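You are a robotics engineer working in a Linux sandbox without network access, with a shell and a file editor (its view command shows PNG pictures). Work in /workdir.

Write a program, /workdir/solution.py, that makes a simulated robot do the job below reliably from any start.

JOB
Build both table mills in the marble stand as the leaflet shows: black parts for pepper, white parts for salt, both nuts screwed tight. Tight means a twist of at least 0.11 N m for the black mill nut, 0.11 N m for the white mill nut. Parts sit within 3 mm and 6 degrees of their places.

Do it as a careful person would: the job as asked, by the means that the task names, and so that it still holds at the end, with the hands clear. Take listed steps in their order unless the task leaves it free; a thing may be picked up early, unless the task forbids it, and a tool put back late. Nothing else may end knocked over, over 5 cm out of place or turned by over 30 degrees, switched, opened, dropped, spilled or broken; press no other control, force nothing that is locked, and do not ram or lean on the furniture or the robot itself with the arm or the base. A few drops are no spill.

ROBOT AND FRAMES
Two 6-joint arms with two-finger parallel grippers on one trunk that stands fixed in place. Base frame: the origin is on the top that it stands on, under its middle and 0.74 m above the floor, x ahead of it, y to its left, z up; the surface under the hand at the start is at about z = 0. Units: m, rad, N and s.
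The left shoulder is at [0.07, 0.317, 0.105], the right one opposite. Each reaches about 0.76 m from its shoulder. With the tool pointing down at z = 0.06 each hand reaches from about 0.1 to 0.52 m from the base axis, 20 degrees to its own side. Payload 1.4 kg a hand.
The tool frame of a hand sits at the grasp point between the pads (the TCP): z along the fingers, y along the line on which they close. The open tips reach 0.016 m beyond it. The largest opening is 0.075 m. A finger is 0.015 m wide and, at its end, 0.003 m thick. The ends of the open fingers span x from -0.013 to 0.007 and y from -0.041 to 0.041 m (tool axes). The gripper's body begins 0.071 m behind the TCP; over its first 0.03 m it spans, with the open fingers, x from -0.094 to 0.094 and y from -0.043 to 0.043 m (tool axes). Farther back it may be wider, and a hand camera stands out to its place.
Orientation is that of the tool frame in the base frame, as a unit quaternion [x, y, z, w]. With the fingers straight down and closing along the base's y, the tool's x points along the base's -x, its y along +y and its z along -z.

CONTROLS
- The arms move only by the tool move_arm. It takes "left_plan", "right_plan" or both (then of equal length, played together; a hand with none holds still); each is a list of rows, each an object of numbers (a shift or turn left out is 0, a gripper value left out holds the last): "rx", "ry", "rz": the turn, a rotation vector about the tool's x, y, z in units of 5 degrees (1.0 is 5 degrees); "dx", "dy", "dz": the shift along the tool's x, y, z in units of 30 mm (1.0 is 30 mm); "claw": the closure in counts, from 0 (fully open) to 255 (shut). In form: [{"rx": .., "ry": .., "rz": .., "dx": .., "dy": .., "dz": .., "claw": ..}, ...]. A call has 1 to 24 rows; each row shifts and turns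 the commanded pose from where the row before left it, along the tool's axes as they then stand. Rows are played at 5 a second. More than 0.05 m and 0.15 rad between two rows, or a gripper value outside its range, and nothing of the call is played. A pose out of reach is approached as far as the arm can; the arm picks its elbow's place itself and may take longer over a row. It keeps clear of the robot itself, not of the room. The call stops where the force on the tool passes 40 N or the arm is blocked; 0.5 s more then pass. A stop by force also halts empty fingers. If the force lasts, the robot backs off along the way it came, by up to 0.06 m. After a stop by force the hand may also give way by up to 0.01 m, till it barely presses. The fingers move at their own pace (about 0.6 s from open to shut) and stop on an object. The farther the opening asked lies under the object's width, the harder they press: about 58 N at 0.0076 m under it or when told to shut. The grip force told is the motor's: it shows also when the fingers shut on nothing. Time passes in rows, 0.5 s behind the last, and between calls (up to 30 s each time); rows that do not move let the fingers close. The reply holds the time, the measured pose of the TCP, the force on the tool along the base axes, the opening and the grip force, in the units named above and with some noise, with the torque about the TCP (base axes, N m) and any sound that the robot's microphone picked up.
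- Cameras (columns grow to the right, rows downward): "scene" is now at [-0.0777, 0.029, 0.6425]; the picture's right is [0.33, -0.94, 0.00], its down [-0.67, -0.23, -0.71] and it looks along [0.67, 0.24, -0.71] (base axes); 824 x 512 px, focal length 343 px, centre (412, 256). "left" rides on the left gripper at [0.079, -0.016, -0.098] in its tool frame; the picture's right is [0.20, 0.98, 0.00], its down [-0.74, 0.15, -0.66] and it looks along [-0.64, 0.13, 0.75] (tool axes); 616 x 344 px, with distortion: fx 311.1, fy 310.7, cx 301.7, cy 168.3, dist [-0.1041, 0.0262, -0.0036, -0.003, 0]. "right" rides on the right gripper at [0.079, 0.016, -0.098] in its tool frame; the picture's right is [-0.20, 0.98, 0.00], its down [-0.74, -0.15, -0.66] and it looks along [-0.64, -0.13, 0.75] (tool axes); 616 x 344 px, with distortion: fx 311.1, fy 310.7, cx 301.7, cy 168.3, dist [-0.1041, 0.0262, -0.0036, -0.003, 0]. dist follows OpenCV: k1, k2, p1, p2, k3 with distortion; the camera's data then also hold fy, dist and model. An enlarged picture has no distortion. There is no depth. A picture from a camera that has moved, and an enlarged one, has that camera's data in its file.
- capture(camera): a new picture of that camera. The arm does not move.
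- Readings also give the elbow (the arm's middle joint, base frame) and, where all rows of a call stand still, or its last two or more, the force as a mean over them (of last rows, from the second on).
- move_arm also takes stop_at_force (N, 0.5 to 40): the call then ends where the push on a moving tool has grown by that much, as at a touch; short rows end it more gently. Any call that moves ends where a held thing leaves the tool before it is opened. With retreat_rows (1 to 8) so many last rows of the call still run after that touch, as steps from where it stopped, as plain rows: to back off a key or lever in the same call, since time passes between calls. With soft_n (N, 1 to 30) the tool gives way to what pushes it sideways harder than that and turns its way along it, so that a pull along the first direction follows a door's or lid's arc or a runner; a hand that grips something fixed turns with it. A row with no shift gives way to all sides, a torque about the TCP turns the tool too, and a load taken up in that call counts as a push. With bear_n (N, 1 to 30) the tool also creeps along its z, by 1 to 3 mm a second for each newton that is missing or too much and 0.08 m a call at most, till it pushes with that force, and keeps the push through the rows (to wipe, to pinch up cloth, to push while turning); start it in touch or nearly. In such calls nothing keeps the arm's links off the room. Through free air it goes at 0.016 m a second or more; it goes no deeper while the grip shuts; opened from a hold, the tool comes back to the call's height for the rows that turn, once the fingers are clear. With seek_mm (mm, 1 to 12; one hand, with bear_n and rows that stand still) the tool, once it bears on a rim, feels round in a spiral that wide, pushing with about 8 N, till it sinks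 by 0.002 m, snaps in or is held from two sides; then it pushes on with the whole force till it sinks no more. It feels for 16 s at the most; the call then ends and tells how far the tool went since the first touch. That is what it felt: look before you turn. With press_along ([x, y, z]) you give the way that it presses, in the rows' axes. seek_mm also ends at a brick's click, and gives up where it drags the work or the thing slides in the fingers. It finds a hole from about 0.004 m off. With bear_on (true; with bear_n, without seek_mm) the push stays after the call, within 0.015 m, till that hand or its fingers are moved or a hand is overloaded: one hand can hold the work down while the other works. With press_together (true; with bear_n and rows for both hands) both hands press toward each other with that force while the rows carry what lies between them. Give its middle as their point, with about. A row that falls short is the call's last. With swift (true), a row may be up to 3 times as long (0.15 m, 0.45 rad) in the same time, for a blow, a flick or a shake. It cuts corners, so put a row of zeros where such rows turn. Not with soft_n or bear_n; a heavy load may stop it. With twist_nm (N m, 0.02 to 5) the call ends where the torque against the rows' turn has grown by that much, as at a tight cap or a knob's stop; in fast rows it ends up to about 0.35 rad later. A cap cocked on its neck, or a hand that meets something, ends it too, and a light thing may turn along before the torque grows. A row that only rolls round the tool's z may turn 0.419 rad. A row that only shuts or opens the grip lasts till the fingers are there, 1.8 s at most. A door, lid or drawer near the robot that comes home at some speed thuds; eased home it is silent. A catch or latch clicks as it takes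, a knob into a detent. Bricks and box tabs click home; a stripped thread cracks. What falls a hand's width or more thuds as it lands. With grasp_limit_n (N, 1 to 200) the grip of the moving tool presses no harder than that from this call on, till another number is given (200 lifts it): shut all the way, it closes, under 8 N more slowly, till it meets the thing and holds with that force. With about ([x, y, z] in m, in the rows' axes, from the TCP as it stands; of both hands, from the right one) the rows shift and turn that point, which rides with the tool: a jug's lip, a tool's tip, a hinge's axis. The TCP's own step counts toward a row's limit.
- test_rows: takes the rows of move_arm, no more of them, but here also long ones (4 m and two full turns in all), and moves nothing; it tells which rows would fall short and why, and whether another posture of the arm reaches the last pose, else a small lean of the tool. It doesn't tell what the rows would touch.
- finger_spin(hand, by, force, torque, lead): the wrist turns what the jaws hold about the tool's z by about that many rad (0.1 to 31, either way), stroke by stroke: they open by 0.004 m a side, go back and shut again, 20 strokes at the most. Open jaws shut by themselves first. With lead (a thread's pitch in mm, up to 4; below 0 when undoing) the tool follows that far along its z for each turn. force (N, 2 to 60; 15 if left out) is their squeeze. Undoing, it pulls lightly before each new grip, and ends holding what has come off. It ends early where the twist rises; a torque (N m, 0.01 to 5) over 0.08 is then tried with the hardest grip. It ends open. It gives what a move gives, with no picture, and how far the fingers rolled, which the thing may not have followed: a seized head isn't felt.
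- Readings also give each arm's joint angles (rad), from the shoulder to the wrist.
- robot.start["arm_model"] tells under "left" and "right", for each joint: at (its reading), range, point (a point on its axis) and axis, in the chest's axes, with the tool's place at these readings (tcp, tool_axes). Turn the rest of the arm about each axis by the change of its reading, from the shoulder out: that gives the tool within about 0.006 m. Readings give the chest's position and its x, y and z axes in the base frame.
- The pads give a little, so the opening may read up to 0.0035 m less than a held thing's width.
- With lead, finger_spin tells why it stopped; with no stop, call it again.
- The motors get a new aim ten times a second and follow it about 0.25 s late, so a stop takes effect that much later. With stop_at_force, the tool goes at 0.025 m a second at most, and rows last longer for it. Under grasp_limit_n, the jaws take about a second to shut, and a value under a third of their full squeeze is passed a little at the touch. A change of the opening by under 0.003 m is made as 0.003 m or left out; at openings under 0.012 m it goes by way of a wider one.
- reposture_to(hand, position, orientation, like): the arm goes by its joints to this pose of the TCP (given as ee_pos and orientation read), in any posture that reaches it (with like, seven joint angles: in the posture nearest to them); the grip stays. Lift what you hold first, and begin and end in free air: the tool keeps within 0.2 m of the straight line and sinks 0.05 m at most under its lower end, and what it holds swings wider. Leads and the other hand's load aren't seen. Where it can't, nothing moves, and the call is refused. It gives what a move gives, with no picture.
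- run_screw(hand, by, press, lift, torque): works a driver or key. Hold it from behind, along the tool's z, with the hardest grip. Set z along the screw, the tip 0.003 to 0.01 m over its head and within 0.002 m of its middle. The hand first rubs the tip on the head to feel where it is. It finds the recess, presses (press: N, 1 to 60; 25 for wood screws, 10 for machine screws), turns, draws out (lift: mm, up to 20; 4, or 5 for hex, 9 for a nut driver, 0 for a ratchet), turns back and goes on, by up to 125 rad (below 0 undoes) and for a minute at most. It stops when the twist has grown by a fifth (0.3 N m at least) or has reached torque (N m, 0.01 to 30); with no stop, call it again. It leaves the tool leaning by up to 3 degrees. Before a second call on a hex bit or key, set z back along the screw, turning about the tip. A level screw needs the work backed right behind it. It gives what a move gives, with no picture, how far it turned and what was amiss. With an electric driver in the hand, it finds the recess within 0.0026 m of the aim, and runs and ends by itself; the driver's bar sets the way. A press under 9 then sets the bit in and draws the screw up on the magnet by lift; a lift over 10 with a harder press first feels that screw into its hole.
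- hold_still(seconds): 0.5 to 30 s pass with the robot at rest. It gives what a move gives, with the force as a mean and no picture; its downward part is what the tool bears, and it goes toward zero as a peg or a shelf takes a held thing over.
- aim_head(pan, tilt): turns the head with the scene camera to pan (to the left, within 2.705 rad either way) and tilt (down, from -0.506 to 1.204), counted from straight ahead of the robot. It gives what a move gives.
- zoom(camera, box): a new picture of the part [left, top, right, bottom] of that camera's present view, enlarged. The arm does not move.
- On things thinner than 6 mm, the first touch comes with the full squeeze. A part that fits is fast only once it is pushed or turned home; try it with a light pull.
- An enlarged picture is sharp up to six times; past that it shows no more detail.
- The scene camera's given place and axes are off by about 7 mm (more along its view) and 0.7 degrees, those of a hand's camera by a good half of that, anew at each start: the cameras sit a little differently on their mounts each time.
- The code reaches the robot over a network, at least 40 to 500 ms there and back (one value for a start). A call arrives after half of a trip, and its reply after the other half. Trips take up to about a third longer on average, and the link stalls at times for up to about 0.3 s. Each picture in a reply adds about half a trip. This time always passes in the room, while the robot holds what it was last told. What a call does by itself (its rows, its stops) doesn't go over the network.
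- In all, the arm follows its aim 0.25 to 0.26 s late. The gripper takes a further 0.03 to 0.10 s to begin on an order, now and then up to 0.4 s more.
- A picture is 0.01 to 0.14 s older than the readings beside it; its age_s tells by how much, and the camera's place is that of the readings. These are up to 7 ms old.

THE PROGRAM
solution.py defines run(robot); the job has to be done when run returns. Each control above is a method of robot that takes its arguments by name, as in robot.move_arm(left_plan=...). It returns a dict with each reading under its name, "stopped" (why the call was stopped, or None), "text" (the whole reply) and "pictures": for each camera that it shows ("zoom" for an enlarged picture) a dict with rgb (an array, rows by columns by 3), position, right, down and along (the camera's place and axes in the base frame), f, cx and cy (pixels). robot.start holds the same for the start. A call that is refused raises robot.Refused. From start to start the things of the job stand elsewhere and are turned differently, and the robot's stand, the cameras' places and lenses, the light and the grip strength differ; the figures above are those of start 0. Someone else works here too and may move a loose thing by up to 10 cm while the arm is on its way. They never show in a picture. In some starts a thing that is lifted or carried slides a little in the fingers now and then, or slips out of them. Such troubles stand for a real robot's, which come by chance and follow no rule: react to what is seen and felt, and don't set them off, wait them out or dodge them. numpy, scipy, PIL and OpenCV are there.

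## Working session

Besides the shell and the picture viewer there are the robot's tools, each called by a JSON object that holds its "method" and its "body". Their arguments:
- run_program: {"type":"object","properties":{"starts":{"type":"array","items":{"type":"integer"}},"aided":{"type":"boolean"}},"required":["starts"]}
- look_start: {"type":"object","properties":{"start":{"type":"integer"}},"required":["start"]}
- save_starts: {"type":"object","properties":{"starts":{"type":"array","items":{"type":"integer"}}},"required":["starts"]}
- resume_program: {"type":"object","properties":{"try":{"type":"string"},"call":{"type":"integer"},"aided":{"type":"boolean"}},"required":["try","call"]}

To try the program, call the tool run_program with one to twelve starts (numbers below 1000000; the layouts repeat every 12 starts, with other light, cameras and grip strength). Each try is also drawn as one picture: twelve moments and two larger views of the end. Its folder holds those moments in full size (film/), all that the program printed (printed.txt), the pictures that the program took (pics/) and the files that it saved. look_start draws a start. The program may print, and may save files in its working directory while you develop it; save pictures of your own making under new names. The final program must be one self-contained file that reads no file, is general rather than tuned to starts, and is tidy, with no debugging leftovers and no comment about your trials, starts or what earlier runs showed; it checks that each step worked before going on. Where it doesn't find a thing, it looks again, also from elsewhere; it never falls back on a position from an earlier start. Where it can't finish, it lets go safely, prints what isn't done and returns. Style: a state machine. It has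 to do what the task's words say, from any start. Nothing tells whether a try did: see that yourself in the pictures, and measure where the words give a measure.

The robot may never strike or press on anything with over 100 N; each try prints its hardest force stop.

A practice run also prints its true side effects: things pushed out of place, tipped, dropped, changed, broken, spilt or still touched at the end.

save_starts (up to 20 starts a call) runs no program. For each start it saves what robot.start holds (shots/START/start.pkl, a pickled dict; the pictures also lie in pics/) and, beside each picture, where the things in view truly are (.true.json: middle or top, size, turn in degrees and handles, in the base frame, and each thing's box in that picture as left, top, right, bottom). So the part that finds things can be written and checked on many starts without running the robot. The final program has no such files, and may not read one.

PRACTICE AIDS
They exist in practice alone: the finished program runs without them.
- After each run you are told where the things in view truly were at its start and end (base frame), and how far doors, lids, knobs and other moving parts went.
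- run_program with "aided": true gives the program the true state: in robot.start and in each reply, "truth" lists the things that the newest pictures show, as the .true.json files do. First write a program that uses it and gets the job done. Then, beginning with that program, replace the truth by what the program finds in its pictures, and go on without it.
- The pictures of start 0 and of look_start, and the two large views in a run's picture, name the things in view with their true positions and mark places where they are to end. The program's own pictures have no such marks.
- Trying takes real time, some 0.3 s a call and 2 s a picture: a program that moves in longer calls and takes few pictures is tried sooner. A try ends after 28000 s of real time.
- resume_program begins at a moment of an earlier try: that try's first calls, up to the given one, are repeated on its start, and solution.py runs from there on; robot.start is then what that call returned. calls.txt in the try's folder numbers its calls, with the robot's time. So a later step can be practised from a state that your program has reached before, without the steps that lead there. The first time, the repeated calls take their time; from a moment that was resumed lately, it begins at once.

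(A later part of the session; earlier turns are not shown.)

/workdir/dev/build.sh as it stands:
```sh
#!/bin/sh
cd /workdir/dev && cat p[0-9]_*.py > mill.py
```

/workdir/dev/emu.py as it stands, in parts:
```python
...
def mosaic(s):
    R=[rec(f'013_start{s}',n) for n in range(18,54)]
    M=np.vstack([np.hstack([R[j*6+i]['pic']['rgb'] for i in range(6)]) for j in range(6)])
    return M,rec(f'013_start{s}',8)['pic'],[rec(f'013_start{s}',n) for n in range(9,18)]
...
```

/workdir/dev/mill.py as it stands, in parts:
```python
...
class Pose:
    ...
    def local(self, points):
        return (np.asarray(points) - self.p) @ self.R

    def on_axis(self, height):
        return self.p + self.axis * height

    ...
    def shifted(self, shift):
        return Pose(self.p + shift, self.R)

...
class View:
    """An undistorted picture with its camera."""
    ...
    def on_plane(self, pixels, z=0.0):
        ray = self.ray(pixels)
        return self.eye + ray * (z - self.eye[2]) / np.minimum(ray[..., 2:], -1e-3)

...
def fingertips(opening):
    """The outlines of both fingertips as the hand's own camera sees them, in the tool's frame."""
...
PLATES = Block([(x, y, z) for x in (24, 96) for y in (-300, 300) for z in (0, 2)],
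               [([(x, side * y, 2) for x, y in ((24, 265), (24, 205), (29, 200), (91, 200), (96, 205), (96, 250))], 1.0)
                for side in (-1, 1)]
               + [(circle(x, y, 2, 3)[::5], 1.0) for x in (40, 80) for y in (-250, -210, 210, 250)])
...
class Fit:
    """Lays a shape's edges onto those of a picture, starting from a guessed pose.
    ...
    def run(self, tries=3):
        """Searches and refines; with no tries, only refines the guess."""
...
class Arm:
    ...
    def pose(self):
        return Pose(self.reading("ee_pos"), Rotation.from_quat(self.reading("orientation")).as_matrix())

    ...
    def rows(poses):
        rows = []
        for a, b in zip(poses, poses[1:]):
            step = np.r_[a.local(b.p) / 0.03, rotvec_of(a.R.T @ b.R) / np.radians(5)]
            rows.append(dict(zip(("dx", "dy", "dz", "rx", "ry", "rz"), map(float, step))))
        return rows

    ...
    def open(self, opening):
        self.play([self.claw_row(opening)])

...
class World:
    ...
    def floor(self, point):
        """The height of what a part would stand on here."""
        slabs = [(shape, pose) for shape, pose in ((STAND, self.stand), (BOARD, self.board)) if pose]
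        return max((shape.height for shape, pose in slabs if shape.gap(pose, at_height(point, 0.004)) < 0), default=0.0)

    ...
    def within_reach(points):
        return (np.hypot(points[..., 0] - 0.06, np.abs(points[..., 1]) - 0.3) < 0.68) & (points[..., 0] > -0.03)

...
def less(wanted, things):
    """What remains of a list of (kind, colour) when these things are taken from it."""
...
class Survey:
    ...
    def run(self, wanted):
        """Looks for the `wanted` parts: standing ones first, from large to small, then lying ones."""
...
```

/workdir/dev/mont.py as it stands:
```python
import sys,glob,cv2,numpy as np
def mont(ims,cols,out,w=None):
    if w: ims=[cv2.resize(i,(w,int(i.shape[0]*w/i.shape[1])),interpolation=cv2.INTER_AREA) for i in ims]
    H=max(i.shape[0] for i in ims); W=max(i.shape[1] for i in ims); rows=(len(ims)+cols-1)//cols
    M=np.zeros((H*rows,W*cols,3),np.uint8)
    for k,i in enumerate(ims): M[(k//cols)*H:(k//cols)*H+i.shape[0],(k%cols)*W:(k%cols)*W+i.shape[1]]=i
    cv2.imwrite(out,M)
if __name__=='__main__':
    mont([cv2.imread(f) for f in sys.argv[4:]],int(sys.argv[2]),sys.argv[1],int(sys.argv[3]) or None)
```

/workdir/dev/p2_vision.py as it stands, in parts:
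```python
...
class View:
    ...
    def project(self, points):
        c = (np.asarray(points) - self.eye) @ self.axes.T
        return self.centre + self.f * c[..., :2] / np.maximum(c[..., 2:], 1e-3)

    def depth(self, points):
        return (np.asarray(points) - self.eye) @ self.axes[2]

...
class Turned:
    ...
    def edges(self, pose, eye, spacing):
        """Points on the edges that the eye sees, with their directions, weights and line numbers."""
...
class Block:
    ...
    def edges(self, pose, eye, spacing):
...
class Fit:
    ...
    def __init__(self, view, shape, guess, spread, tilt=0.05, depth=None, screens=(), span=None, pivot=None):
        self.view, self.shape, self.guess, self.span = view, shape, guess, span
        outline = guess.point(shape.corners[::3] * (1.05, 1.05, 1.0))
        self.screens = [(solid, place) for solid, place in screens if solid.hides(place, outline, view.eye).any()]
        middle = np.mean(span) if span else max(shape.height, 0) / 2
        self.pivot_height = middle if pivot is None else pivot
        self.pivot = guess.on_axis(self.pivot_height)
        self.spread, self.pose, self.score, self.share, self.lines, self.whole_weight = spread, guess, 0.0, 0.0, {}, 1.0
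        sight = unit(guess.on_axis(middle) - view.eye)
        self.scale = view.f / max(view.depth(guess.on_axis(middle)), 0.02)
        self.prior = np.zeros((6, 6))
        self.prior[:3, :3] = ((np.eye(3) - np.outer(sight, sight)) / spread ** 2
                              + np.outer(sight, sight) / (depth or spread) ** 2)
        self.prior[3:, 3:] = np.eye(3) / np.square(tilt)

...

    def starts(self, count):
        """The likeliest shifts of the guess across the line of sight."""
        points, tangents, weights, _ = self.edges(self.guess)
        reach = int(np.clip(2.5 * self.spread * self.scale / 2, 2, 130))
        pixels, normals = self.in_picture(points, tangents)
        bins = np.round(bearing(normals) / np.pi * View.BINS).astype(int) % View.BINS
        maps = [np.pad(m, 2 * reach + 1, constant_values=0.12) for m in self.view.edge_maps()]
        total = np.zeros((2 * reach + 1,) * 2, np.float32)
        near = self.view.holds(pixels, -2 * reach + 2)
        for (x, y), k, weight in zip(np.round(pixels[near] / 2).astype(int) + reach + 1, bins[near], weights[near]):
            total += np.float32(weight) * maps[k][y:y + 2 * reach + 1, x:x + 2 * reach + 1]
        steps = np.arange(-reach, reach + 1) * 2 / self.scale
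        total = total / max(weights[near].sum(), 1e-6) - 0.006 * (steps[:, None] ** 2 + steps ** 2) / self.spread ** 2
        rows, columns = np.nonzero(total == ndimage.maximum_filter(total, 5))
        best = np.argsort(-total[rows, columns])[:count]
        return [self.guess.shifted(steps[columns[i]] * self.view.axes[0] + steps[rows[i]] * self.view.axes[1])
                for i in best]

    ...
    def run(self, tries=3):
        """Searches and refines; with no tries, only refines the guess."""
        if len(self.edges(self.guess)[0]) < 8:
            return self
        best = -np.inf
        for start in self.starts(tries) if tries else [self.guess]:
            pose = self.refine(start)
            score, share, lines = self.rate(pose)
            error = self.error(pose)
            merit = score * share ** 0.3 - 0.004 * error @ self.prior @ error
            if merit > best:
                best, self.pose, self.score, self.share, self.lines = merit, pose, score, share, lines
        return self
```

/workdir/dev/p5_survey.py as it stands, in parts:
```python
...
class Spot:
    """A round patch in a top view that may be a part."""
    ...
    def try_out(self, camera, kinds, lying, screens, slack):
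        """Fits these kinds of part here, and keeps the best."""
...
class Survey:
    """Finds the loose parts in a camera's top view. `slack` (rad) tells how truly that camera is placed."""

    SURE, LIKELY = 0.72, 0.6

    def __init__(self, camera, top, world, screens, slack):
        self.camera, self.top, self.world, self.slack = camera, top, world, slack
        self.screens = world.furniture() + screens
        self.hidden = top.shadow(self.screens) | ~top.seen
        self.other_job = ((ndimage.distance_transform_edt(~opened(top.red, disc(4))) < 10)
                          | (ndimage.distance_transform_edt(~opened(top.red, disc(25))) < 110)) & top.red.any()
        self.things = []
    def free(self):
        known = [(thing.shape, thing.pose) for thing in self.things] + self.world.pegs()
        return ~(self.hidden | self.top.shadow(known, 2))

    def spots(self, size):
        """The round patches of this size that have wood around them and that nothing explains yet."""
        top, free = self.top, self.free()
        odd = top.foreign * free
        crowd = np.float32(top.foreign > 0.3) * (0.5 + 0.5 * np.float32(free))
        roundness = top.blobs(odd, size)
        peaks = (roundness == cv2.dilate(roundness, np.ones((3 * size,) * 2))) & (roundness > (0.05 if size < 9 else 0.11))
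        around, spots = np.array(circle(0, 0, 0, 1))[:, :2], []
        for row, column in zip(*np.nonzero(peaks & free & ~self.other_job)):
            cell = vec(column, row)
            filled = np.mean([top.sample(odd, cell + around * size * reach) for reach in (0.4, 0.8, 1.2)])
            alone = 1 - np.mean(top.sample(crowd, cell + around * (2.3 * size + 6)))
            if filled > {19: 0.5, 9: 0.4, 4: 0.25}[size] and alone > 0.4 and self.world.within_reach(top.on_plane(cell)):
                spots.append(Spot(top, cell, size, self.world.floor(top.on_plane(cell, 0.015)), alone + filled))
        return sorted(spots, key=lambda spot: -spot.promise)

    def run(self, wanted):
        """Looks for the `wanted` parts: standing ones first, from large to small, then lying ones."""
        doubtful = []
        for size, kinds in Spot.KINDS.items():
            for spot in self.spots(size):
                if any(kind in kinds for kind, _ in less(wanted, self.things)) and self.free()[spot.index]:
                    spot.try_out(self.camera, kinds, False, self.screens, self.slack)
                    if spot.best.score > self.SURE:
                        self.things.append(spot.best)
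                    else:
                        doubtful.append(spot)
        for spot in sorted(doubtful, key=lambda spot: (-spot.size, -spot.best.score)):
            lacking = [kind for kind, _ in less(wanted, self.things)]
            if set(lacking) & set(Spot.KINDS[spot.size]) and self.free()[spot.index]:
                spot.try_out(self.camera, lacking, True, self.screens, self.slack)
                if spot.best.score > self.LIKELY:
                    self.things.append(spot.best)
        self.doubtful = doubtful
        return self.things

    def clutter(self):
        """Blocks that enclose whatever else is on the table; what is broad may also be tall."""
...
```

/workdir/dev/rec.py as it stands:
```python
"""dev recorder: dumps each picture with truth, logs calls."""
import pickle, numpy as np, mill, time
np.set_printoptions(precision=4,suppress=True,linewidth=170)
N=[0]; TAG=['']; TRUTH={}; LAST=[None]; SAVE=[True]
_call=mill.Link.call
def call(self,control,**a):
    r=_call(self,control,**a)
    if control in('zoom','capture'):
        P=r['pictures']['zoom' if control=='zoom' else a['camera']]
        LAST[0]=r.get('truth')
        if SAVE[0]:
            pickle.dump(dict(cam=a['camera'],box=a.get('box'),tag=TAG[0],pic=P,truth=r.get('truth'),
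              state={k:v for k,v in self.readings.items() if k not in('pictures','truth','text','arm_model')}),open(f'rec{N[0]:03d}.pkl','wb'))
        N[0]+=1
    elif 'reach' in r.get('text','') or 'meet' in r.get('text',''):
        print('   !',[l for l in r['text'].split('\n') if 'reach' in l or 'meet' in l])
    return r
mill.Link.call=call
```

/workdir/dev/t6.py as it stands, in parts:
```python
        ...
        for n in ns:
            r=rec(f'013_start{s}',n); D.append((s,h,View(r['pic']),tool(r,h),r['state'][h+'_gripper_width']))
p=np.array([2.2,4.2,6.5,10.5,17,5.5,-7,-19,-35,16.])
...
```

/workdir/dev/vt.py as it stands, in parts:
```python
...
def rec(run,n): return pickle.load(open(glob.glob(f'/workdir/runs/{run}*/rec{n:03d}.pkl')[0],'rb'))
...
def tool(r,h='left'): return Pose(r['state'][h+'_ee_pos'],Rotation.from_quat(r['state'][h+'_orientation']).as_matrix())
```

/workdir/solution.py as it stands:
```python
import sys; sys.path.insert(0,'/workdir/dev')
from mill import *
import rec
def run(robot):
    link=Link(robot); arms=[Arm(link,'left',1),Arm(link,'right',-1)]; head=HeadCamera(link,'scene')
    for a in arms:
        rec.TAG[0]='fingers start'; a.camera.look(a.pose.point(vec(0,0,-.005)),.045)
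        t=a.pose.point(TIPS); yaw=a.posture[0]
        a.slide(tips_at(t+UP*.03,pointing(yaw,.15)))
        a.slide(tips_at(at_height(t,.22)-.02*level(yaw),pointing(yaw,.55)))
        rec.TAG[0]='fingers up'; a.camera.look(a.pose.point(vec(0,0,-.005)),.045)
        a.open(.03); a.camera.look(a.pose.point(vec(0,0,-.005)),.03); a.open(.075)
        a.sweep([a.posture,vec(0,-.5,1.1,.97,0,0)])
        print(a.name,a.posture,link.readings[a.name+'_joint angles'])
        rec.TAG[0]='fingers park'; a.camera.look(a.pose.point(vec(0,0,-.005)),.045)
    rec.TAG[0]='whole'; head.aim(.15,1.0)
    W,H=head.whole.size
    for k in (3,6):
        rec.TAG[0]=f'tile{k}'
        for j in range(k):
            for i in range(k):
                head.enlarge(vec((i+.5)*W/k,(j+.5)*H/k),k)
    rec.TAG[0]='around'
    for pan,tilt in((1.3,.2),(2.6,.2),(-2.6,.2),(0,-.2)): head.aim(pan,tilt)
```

View /tmp/a.png

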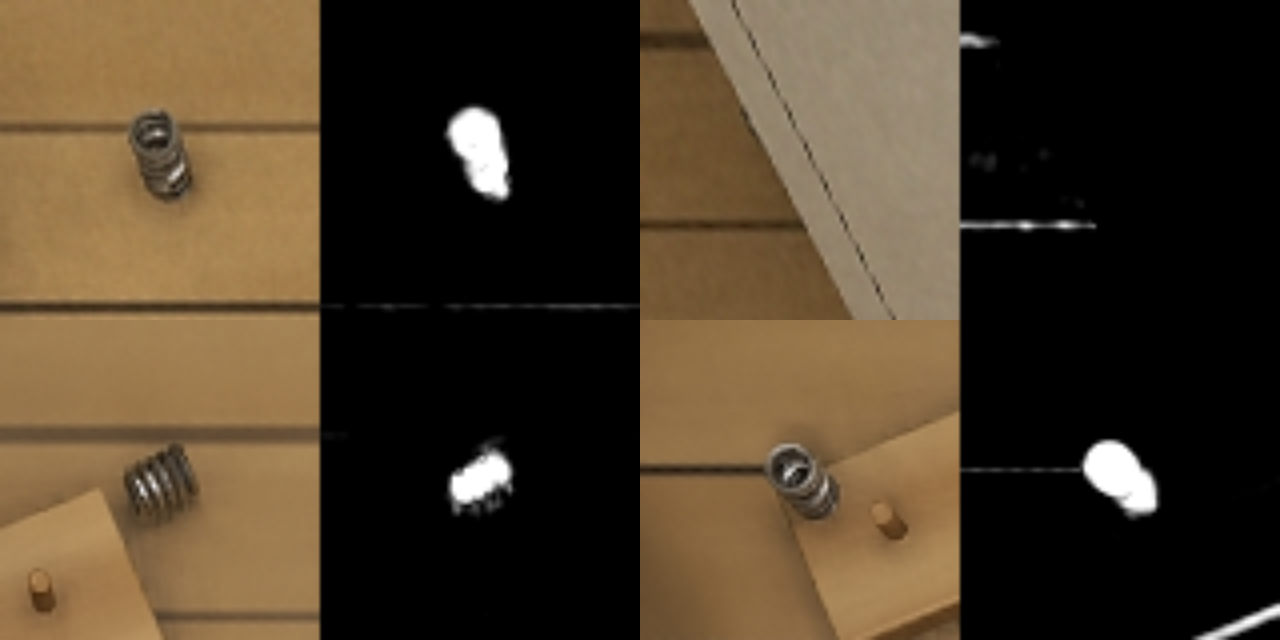

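```bash
cd /workdir/dev; python - <<'E'
s=open('p5_survey.py').read()
s=s.replace('''        for spot in sorted(doubtful, key=lambda spot: (-spot.size, -spot.best.score)):
            lacking = [kind for kind, _ in less(wanted, self.things)]
            if set(lacking) & set(Spot.KINDS[spot.size]) and self.free()[spot.index]:
                spot.try_out(self.camera, lacking, True, self.screens, self.slack)
                if spot.best.score > self.LIKELY:
                    self.things.append(spot.best)
''','''        lacking = [kind for kind, _ in less(wanted, self.things)]
        for spot in doubtful:
            if self.free()[spot.index]:
                spot.try_out(self.camera, lacking, True, self.screens, self.slack)
        for spot in sorted(doubtful, key=lambda spot: -spot.best.score - 0.3 * spot.promise):
            needed = (spot.best.kind, spot.best.colour) in less(wanted, self.things)
            if needed and spot.best.score > self.LIKELY and self.free()[spot.index]:
                self.things.append(spot.best)
''')
s=s.replace('''            if filled > {19: 0.5, 9: 0.4, 4: 0.25}[size] and alone > 0.4 and self.world.within_reach(top.on_plane(cell)):
                spots.append(Spot(top, cell, size, self.world.floor(top.on_plane(cell, 0.015)), alone + filled))
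        return sorted(spots, key=lambda spot: -spot.promise)''','''            if filled > 0.5 and alone > (0.7 if size < 9 else 0.4) and self.world.within_reach(top.on_plane(cell)):
                spots.append(Spot(top, cell, size, self.world.floor(top.on_plane(cell, 0.015)), alone + filled))
        return sorted(spots, key=lambda spot: -spot.promise)[:16]''')
s=s.replace("SURE, LIKELY = 0.72, 0.6","SURE, LIKELY = 0.72, 0.57")
open('p5_survey.py','w').write(s)
E
sh build.sh; python t8.py 12 13 14 15 16 17 18 19 20 21 22 23
```

```text
12 stand [0.37 0.29] -86.0 pepper [0.38 0.35] board [0.25 0.34 0.  ] 29 [1.36 0.57 0.46 9.5 ] lack []
     crs0.79 jaw0.85/1.9 crs0.75 cob0.86/0.3 cow0.86/2.4 nuw0.94/2.4 nub0.86/0.3 riw0.95/2.5 rib0.95/0.2 sps0.80 sps0.74 jab0.71/0.4 | doubt ['cr0.34', 'cr0.33', 'ja0.32', 'ja0.32'] 7
13 stand [0.32 0.39] -88.0 pepper [0.33 0.33] board [ 0.2   0.39 -0.  ] 25 [1.32 0.92 0.44 4.72] lack []
     crs0.84 crs0.82 jab0.85/0.5 jaw0.89/2.3 cow0.86/2.3 cob0.77/0.4 nuw0.89/2.5 nub0.81/0.3 riw0.91/2.0 rib0.94/0.2 sps0.83 sps0.72 | doubt ['sp0.70', 'cr0.32'] 2
14 stand [0.31 0.42] -92.0 pepper [0.31 0.37] board [ 0.2   0.39 -0.  ] 39 [ 1.09  0.58  0.46 15.4 ] lack [('nut', 'black')]
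     crs0.81 crs0.82 jaw0.91/2.3 nuw0.92/2.3 cow0.82/2.2 cob0.83/0.2 riw0.97/2.4 rib0.94/0.2 sps0.87 sps0.74<<BAD [0.14 0.42 0.01] [-0.25  0.97  0.01] 77>> jab0.68/0.4 | doubt ['nu0.55', 'nu0.48', 'nu0.39', 'nu0.38'] 19
15 stand [0.37 0.3 ] -89.0 pepper [0.38 0.36] board [0.24 0.34 0.  ] 24 [1.11 0.54 0.32 3.95] lack []
     crs0.80 crs0.86 jaw0.87/2.3 jab0.76/0.4 nuw0.92/2.3 cob0.89/0.2 nub0.83/0.3 cow0.94/2.5 rib0.95/0.3 riw0.78/1.8 sps0.82 sps0.84 | doubt ['nu0.37'] 1
16 stand [0.34 0.27] -91.0 pepper [0.35 0.32] board [ 0.25  0.24 -0.  ] 31 [1.1  0.36 0.41 5.29] lack []
     crs0.82 crs0.81 jab0.86/0.6 jaw0.86/2.3 nub0.83/0.3 cob0.86/0.2 cow0.86/2.4 nuw0.89/2.4 rib0.93/0.3 riw0.98/2.4 sps0.80 sps0.91<<BAD [0.41 0.42 0.01] [ 0.78  0.62 -0.  ] 3>> | doubt ['sp0.90', 'sp0.59', 'sp0.58', 'sp0.57'] 9
17 stand [0.29 0.28] -93.0 pepper [0.3  0.33] board [ 0.2   0.29 -0.  ] 30 [1.05 0.53 0.4  6.33] lack []
     crs0.82 crs0.80 jaw0.88/2.3 jab0.76/0.5 nub0.78/0.4 nuw0.86/2.3 cow0.84/2.4 cob0.84/0.2 riw0.92/2.4 rib0.90/0.2 sps0.80 sps0.75 | doubt ['cr0.34', 'cr0.32', 'cr0.30', 'cr0.29'] 7
18 stand [0.4  0.28] 92.0 pepper [0.39 0.23] board [ 0.26  0.18 -0.  ] 26 [1.09 0.39 0.42 4.94] lack []
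     crs0.88 jaw0.88/2.1 jab0.75/0.4 crs0.87 nuw0.88/2.3 nub0.86/0.5 cow0.92/2.0 cob0.90/0.7 riw0.97/2.4 rib0.96/0.3 sps0.86 sps0.79 | doubt ['cr0.39', 'cr0.31', 'cr0.27'] 3
19 stand [0.3  0.17] -86.0 pepper [0.31 0.11] board [ 0.2   0.14 -0.  ] 26 [1.09 0.43 0.48 4.65] lack []
     crs0.86 crs0.85 jaw0.88/2.1 jab0.76/0.4 nub0.80/0.4 cob0.88/0.3 cow0.79/2.2 nuw0.87/2.5 riw0.96/2.3 rib0.91/0.6 sps0.76 sps0.82 | doubt ['nu0.37', 'cr0.33', 'ri0.21'] 3
20 stand [0.41 0.26] -122.0 pepper [0.45 0.3 ] board [0.21 0.17 0.  ] 36 [1.11 0.41 0.37 7.39] lack []
     crs0.86 crs0.83 jaw0.91/2.3 jab0.77/0.5 nuw0.91/2.3 cow0.88/2.3 nub0.80/0.4 cob0.90/0.2 riw0.98/2.3 rib0.98/0.3 sps0.85 sps0.71 | doubt ['sp0.71', 'ja0.68', 'sp0.63', 'sp0.59'] 14
21 stand [0.33 0.27] -87.0 pepper [0.34 0.33] board [ 0.2   0.29 -0.  ] 30 [1.11 0.56 0.49 6.46] lack [('ring', 'white')]
     crs0.86 crs0.80 jaw0.88/2.3 jab0.75/0.4 nub0.82/0.4 cow0.86/2.5 cob0.80/0.2 nuw0.93/2.4 rib0.91/0.2 sps0.80 sps0.74 | doubt ['ri0.36', 'ri0.30', 'co0.29', 'co0.29'] 8
22 stand [0.38 0.3 ] -89.0 pepper [0.39 0.36] board [0.25 0.34 0.  ] 24 [1.11 0.66 0.44 4.22] lack []
     crs0.80 crs0.83 jab0.83/0.5 jaw0.85/2.3 nuw0.87/2.3 cob0.89/0.2 nub0.83/0.4 cow0.87/2.4 rib0.92/0.2 riw0.95/2.1 sps0.79 sps0.77 | doubt ['cr0.33'] 1
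23 stand [0.39 0.34] -99.0 pepper [0.41 0.39] board [ 0.25  0.34 -0.  ] 32 [1.09 0.54 0.44 6.93] lack []
     crs0.75 crs0.84 jaw0.87/1.9 jab0.77/0.4 nub0.85/0.5 cow0.85/2.5 cob0.87/0.2 rib0.98/0.4 nuw0.86/2.1 sps0.76 sps0.74 riw0.68/2.4 | doubt ['sp0.67', 'ri0.46', 'ri0.42', 'ri0.36'] 10
```

```bash
cd /workdir/dev
cat > t9.py <<'E'
from vt import *
for s in range(12,24):
    out=[]
    for n in range(8):
        r=rec(f'013_start{s}',n); h=r['cam']; T=tool(r,h); v=View(r['pic'])
        f=Fit(v,fingertips(r['state'][h+'_gripper_width']),T,.004,.005).run(4)
        out.append(f"{f.score:.2f} {-T.local(f.pose.p)*1000}".replace('  ',' '))
    np.set_printoptions(precision=1)
    print(s,' '.join(out[:4]),'\n  ',' '.join(out[4:]))
E
python t9.py
```

```text
12 0.88 [ 2.17 1.46 -5.84] 1.00 [ 2.14 1.18 -5.33] 0.94 [ 2.19 0.98 -5.93] 0.98 [ 2.65 1.  -5.71] 
   0.98 [-2.8 -5.15 0.17] 1.00 [-3.22 -5.2  0.92] 0.90 [-4.  -5.1  1.27] 0.99 [-3.36 -5.28 1.17]
13 1.00 [1.9 3. 3.7] 0.99 [2. 3.2 3.5] 0.89 [2. 3. 3.2] 0.95 [2.5 3.1 2.8] 
   0.99 [ 1.5 -3.5 0.6] 0.99 [ 1.3 -2.6 0.9] 0.90 [ 1.7 -3.1 0.2] 0.97 [ 1.3 -2.8 1.3]
14 0.97 [-2.3 0.2 2.3] 1.00 [-2.6 0.2 2.2] 0.90 [-2.9 0.1 2. ] 0.99 [-2.1 0.1 2.5] 
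   0.99 [ 9.5 -0.4 -3.9] 0.99 [ 9. -0.6 -4. ] 0.91 [ 8.4 -0.7 -3.4] 0.99 [ 8.5 -0.3 -3.8]
15 0.97 [-0.2 -0.7 -4.8] 0.97 [-0.1 -0.8 -4.7] 0.87 [ 0.1 -0.5 -5. ] 0.97 [ 0.1 -0.7 -5.1] 
   0.97 [ 4.7 -1.7 -0.7] 0.99 [ 4.5 -1.6 -0.3] 0.92 [ 4. -1.5 0.3] 0.99 [ 4.7 -1.3 0.5]
16 0.92 [-3.2 -3.9 3.4] 0.98 [-2.9 -4.3 3.5] 0.77 [-2.7 -4.  2.7] 0.98 [-3. -4.  2.9] 
   0.99 [ 7.3 1.5 -3.7] 0.98 [ 6.7 1.5 -3. ] 0.88 [ 7.  1.1 -3.8] 0.99 [ 6.9 1.5 -2.9]
17 0.96 [-0.8 2.6 0.8] 0.96 [-0.7 2.4 0.7] 0.84 [-0.7 2.4 0.6] 0.94 [-0.6 2.3 0.2] 
   0.93 [-2.1 -1.7 4.2] 0.98 [-2.9 -1.1 5.7] 0.90 [-3. -1.4 4.7] 0.99 [-3. -1.4 5.9]
18 0.94 [1.7 1.6 0.2] 0.93 [ 1.7 1.4 -0. ] 0.89 [ 1.8 1.1 -0.3] 0.98 [1.9 1.2 0.3] 
   0.96 [-0.3 -3.6 -5.4] 0.94 [-0.1 -3.1 -5.1] 0.93 [-0.5 -3.3 -5.9] 0.98 [-0.4 -3. -4. ]
19 0.95 [ 2.2 -0.2 -4.9] 0.95 [ 2.1 -0.3 -5. ] 0.90 [ 2.6 -0.3 -5.6] 0.98 [ 2.6 -0.5 -5.1] 
   0.99 [ 3. -1.3 1.7] 0.93 [ 2.7 -1.5 2. ] 0.92 [ 2.7 -1.4 1.5] 0.99 [ 2.7 -1.7 2.8]
20 0.99 [-1.8 -1.5 5.4] 0.93 [-1.8 -2.3 5. ] 0.79 [-1.6 -1.8 5.4] 0.98 [-1.2 -2.2 4.9] 
   0.99 [-4.9 0.4 2.6] 0.95 [-5.7 0.7 2.3] 0.92 [-5.9 0.3 2.4] 0.98 [-6.3 0.3 2.5]
21 0.99 [-2.1 -3.6 2.3] 0.99 [-1.8 -3.9 2.4] 0.79 [-1.9 -3.5 2.3] 0.97 [-1.7 -3.7 2.4] 
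   0.72 [-5. -6.3 4.7] 0.64 [-0.3 -8.7 -3.1] 0.85 [-6.4 -6.3 7. ] 0.56 [-1.6 -2.6 -0.5]
22 0.99 [-0.8 -1.1 -1.4] 0.99 [-0.6 -1.4 -1.5] 0.88 [-1. -1. -1.5] 0.98 [-0.5 -1.2 -1.5] 
   0.97 [-0.7 -4.7 6.4] 0.99 [-0.9 -4.8 6.5] 0.89 [-1.3 -4.9 6.4] 0.98 [-1. -4.7 7. ]
23 0.96 [-0.7 -3.3 2.3] 1.00 [-0.5 -3.7 2.2] 0.80 [-0.7 -3.4 2.6] 0.97 [-0.3 -3.5 2.1] 
   0.98 [-1.1 2.6 -1.6] 0.99 [-1.3 2.4 -1.2] 0.84 [-2.1 2.6 -1.1] 0.99 [-1.7 2.5 -1. ]
```

```bash
cd /workdir/dev; python - <<'E'
s=open('p2_vision.py').read()
s=s.replace('''        self.scale = view.f / max(view.depth(guess.on_axis(middle)), 0.02)
''','''        self.scale = view.f / max(view.depth(guess.on_axis(middle)), 0.02)
        self.deeper = sight * (depth or spread)
''')
s=s.replace('''    def starts(self, count):
        """The likeliest shifts of the guess across the line of sight."""
        points, tangents, weights, _ = self.edges(self.guess)
''','''    def starts(self, guess, count):
        """The likeliest shifts of a guess across the line of sight."""
        points, tangents, weights, _ = self.edges(guess)
''')
s=s.replace('''        return [self.guess.shifted(steps[columns[i]] * self.view.axes[0] + steps[rows[i]] * self.view.axes[1])
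                for i in best]''','''        return [guess.shifted(steps[columns[i]] * self.view.axes[0] + steps[rows[i]] * self.view.axes[1]) for i in best]''')
s=s.replace('''        if len(self.edges(self.guess)[0]) < 8:
            return self
        best = -np.inf
        for start in self.starts(tries) if tries else [self.guess]:
''','''        points = self.edges(self.guess)[0]
        if len(points) < 8:
            return self
        growth = np.ptp(self.view.project(points + self.deeper) - self.view.project(points), axis=0).max()
        guesses = [self.guess.shifted(k * self.deeper) for k in ((0, -1.3, 1.3) if growth > 8 else (0,))]
        best = -np.inf
        for start in [start for guess in guesses for start in self.starts(guess, tries)] or [self.guess]:
''')
open('p2_vision.py','w').write(s)
E
sh build.sh; sed -i 's/.004,.005).run(4)/.005,.005).run(2)/; s/range(12,24)/(14,16,21)/' t9.py; python t9.py
```

```text
14 0.97 [-2.27 0.24 2.28] 1.00 [-2.6  0.2  2.22] 0.91 [-2.87 0.07 2.05] 0.99 [-2.14 0.1  2.5 ] 
   0.99 [ 9.53 -0.39 -3.94] 0.99 [ 9.05 -0.56 -4.09] 0.90 [ 8.42 -0.73 -3.53] 0.99 [ 8.42 -0.39 -3.6 ]
16 0.92 [-3.2 -3.9 3.5] 0.98 [-2.9 -4.3 3.5] 0.76 [-2.8 -4.  2.8] 0.98 [-3. -4.  2.9] 
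   0.99 [ 7.3 1.5 -3.7] 0.98 [ 6.7 1.5 -3. ] 0.89 [ 7.2 1.2 -4.1] 0.99 [ 6.9 1.5 -3. ]
21 0.99 [-2.1 -3.6 2.3] 0.99 [-1.8 -3.9 2.4] 0.79 [-1.9 -3.5 2.4] 0.97 [-1.7 -3.7 2.5] 
   0.94 [-5.7 -6.  7.2] 0.98 [-6. -6.2 7.1] 0.86 [-6.4 -6.4 7.1] 0.99 [-6.8 -6.3 8.2]
```

```bash
cd /workdir; ls runs/011_start0 | head; ls runs/012_start0 | head; cat runs/011_start0/solution.py 2>/dev/null | head -70; cat runs/012_start0/solution.py 2>/dev/null | head -70; tail -5 runs/011_start0/calls.txt | cut -c1-600; tail -22 runs/012_start0/calls.txt | cut -c1-260; cat runs/012_start0/printed.txt | cut -c1-220 | head -50
```

```text
calls.txt
film
film.png
pics
printed.txt
rec000.pkl
rec001.pkl
rec002.pkl
rec003.pkl
rec004.pkl
calls.txt
film
film.png
pics
printed.txt
rec000.pkl
rec001.pkl
rec002.pkl
rec003.pkl
rec004.pkl
import sys; sys.path.insert(0,'/workdir/dev')
from lib0 import *
h='left'
def st(b,tag):
    b.pic('right',[230,20,380,110],tag)
    L={o['name']:o for o in b.tr if abs(o['centre'][0]-.381)<.02 and abs(o['centre'][1]-.235)<.02}
    print(tag,b.pose(h)[0][2],fz(b),b.last['left_wrist_torque'],[(n[-3:],o['centre'][2],o['yaw'],o['tilt']) for n,o in L.items() if 'grind' not in n])
    return L
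def turn(b,c,a,dz=0,**kw):
    p0,R0=b.pose(h); n=int(abs(a)/.1)+1
    P=[(c+ex([0,0,a*t])@(p0-c)+[0,0,dz*t],ex([0,0,a*t])@R0) for t in np.linspace(0,1,n+1)]
    r=b.play(h,b.rows(P),**kw)
    extra=[k for k in r if k not in b.keys and 'allow' not in k]
    if extra or r['stopped']: print('   ',{k:r[k] for k in extra},r['stopped'])
def run(robot):
    b=Bot(robot); b.note(robot.hold_still(seconds=.5)); R=down(0,.35); b.keys=set(b.last)
    L=st(b,'s'); c=np.array(L['rock salt jar']['centre'])
    for k in range(18):
        turn(b,c,-1.4,-0.0003,twist_nm=0.25); L=st(b,f'turned{k}')
        b.claw(h,.036); 
        yaw=np.arctan2(*b.pose(h)[1][:2,2][::-1]); R=down(.7,.35)
        turn(b,c,0.7-yaw)
        n=L['white mill nut']['centre']; b.line(h,tcp_for([c[0]-.001,c[1]+.001,n[2]-.001],R),R)
        b.claw(h,0,grasp_limit_n=30)
    print(L['white mill nut'])
import sys; sys.path.insert(0,'/workdir/dev')
from lib0 import *
h='left'
def st(b,tag):
    m=b.last.get('left_mean force')
    b.pic('right',[230,20,380,110],tag)
    L={o['name']:o for o in b.tr if abs(o['centre'][0]-.381)<.02 and abs(o['centre'][1]-.235)<.02}
    print(tag,b.pose(h)[0][2],m or fz(b),b.last['left_wrist_torque'],[(n[-3:],o['centre'][2],o['yaw'],o['tilt']) for n,o in L.items() if 'grind' not in n and 'crown' not in n], 'rel',(L['white mill nut']['yaw']-L['rock salt jar']['yaw'])%360)
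    return L
def turn(b,c,a,dz=0,step=.1,**kw):
    p0,R0=b.pose(h); n=int(abs(a)/step)+1
    P=[(c+ex([0,0,a*t])@(p0-c)+[0,0,dz*t],ex([0,0,a*t])@R0) for t in np.linspace(0,1,n+1)]
    r=b.play(h,b.rows(P),**kw)
    extra=[k for k in r if k not in b.keys and 'allow' not in k]
    if extra or r['stopped']: print('   ',{k:r[k] for k in extra},r['stopped'])
def run(robot):
    b=Bot(robot); b.note(robot.hold_still(seconds=.5)); R=down(0,.35); b.keys=set(b.last)
    L=st(b,'s'); c=np.array(L['rock salt jar']['centre'])
    for dz,tw in ((.002,.15),(.004,.15),(.006,.15),(.006,.25),(.009,.35),(.012,.5),(.013,.8)):
        b.line(h,b.pose(h)[0]-[0,0,dz],step=.001); b.note(robot.hold_still(seconds=.5)); st(b,f'press {dz}')
        turn(b,c,-.8,step=.04,twist_nm=tw); L=st(b,f'turned {tw}')
        b.line(h,b.pose(h)[0]+[0,0,dz])
        b.claw(h,.036); L=st(b,'open')
        yaw=np.arctan2(*b.pose(h)[1][:2,2][::-1]); R=down(.5,.35)
        turn(b,c,0.5-yaw)
        n=L['white mill nut']['centre']; b.line(h,tcp_for([c[0]-.001,c[1]+.001,n[2]+.001],R),R)
        b.claw(h,0,grasp_limit_n=45)
    b.claw(h,.04); b.line(h,b.pose(h)[0]+[0,0,.02])
464 549.3 s zoom
465 550.4 s move_arm
466 553.8 s move_arm
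467 554.6 s move_arm
468 555.8 s move_arm
528 612.4 s zoom
529 620.9 s move_arm
530 621.0 s zoom
531 621.8 s move_arm
532 622.8 s move_arm
533 622.9 s zoom
534 625.4 s move_arm
535 626.2 s move_arm
536 627.6 s move_arm
537 631.0 s move_arm
538 632.1 s hold_still
539 632.1 s zoom
540 639.1 s move_arm
541 639.2 s zoom
542 640.0 s move_arm
543 641.0 s move_arm
544 641.1 s zoom
545 643.4 s move_arm
546 644.2 s move_arm
547 645.4 s move_arm
548 646.4 s move_arm
549 647.2 s move_arm
s 0.1738 [-0.15, -0.07, 0.01] [-0.04, -0.04, -0.04] [('jar', 0.086, -92.0, 0), ('nut', 0.161, -55.0, 0)] rel 37.0
press 0.002 0.1734 [0.37, -0.48, 5.72] [-0.03, -0.07, 0.01] [('jar', 0.086, -92.0, 0), ('nut', 0.161, -55.0, 0)] rel 37.0
   stopped stopped in row 3 (left hand): the torque grew by the amount asked; the
    {'stopped in row 3 (left hand)': 'the torque grew by the amount asked; the commanded pose is now the measured one'} stopped in row 3 (left hand): the torque grew by the amount asked; the commanded pose is now the mea
turned 0.15 0.1737 [-0.8  0.6  0.1] [0.03, -0.02, -0.06] [('jar', 0.086, -94.0, 0), ('nut', 0.161, -57.0, 0)] rel 37.0
open 0.1747 [-1.17, 0.37, -1.8] [0.03, 0.0, 0.02] [('jar', 0.086, -94.0, 0), ('nut', 0.161, -57.0, 0)] rel 37.0
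press 0.004 0.1758 [-0.2, 0.44, 7.1] [-0.05, -0.08, 0.01] [('jar', 0.086, -93.0, 0), ('nut', 0.161, -57.0, 0)] rel 36.0
   stopped stopped in row 3 (left hand): the torque grew by the amount asked; the
    {'stopped in row 3 (left hand)': 'the torque grew by the amount asked; the commanded pose is now the measured one'} stopped in row 3 (left hand): the torque grew by the amount asked; the commanded pose is now the mea
turned 0.15 0.1761 [-0.8 -0.7  1.6] [0.06, 0.01, -0.04] [('jar', 0.086, -95.0, 0), ('nut', 0.161, -58.0, 0)] rel 37.0
open 0.1775 [0.18, 0.16, -1.02] [-0.01, 0.01, -0.01] [('jar', 0.086, -95.0, 0), ('nut', 0.161, -58.0, 0)] rel 37.0
press 0.006 0.1751 [0.01, -0.77, 10.43] [0.24, 0.12, 0.01] [('jar', 0.086, -95.0, 0), ('nut', 0.161, -58.0, 0)] rel 37.0
   stopped stopped in row 3 (left hand): the torque grew by the amount asked; the
    {'stopped in row 3 (left hand)': 'the torque grew by the amount asked; the commanded pose is now the measured one'} stopped in row 3 (left hand): the torque grew by the amount asked; the commanded pose is now the mea
turned 0.15 0.1756 [-1.4 -0.6  0.6] [0.07, 0.02, 0.01] [('jar', 0.086, -94.0, 0), ('nut', 0.161, -59.0, 0)] rel 35.0
open 0.178 [-0.07, -0.11, -0.47] [0.0, 0.05, -0.03] [('jar', 0.086, -94.0, 0), ('nut', 0.161, -59.0, 0)] rel 35.0
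press 0.006 0.1752 [-0.84, -0.86, 12.36] [0.25, 0.09, 0.01] [('jar', 0.086, -94.0, 0), ('nut', 0.161, -59.0, 0)] rel 35.0
   stopped stopped in row 3 (left hand): the torque grew by the amount asked; the
    {'stopped in row 3 (left hand)': 'the torque grew by the amount asked; the commanded pose is now the measured one'} stopped in row 3 (left hand): the torque grew by the amount asked; the commanded pose is now the mea
turned 0.25 0.1756 [-0.6 -0.1  1.5] [-0.02, 0.01, 0.01] [('jar', 0.086, -95.0, 0), ('nut', 0.161, -61.0, 0)] rel 34.0
open 0.1783 [0.0, -0.21, -0.73] [0.01, 0.0, 0.01] [('jar', 0.086, -95.0, 0), ('nut', 0.16, -61.0, 0)] rel 34.0
press 0.009 0.1734 [-1.84, -0.88, 16.95] [0.27, 0.1, 0.06] [('jar', 0.086, -95.0, 0), ('nut', 0.161, -61.0, 0)] rel 34.0
   stopped stopped in row 6 (left hand): the torque grew by the amount asked; the
    {'stopped in row 6 (left hand)': 'the torque grew by the amount asked; the commanded pose is now the measured one'} stopped in row 6 (left hand): the torque grew by the amount asked; the commanded pose is now the mea
turned 0.35 0.1744 [-1.1 -0.6  1.5] [0.09, -0.03, -0.02] [('jar', 0.086, -97.0, 0), ('nut', 0.161, -70.0, 0)] rel 27.0
open 0.1826 [-0.67, 0.13, -1.05] [0.0, -0.01, 0.02] [('jar', 0.086, -97.0, 0), ('nut', 0.16, -70.0, 0)] rel 27.0
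press 0.012 0.1719 [-3.04, -0.85, 21.33] [0.28, 0.0, 0.05] [('jar', 0.086, -98.0, 0), ('nut', 0.161, -70.0, 0)] rel 28.0
turned 0.5 0.1723 [-3.7 -0.5 15.5] [-0.11, -0.06, 0.41] [('jar', 0.088, -106.0, 4), ('nut', 0.162, -85.0, 4)] rel 21.0
open 0.175 [-0.13, 0.0, -1.4] [-0.02, -0.04, 0.0] [('jar', 0.086, -109.0, 0), ('nut', 0.16, -88.0, 0)] rel 21.0
press 0.013 0.1716 [-2.82, -1.06, 22.15] [0.34, 0.13, 0.06] [('jar', 0.086, -109.0, 0), ('nut', 0.161, -88.0, 0)] rel 21.0
turned 0.8 0.172 [-1.  -0.1 14.1] [0.05, -0.14, 0.36] [('jar', 0.088, -122.0, 6), ('nut', 0.162, -103.0, 6)] rel 19.0
open 0.1752 [-1.07, 0.03, -1.97] [0.02, -0.01, -0.02] [('jar', 0.086, -122.0, 0), ('nut', 0.16, -103.0, 0)] rel 19.0
```

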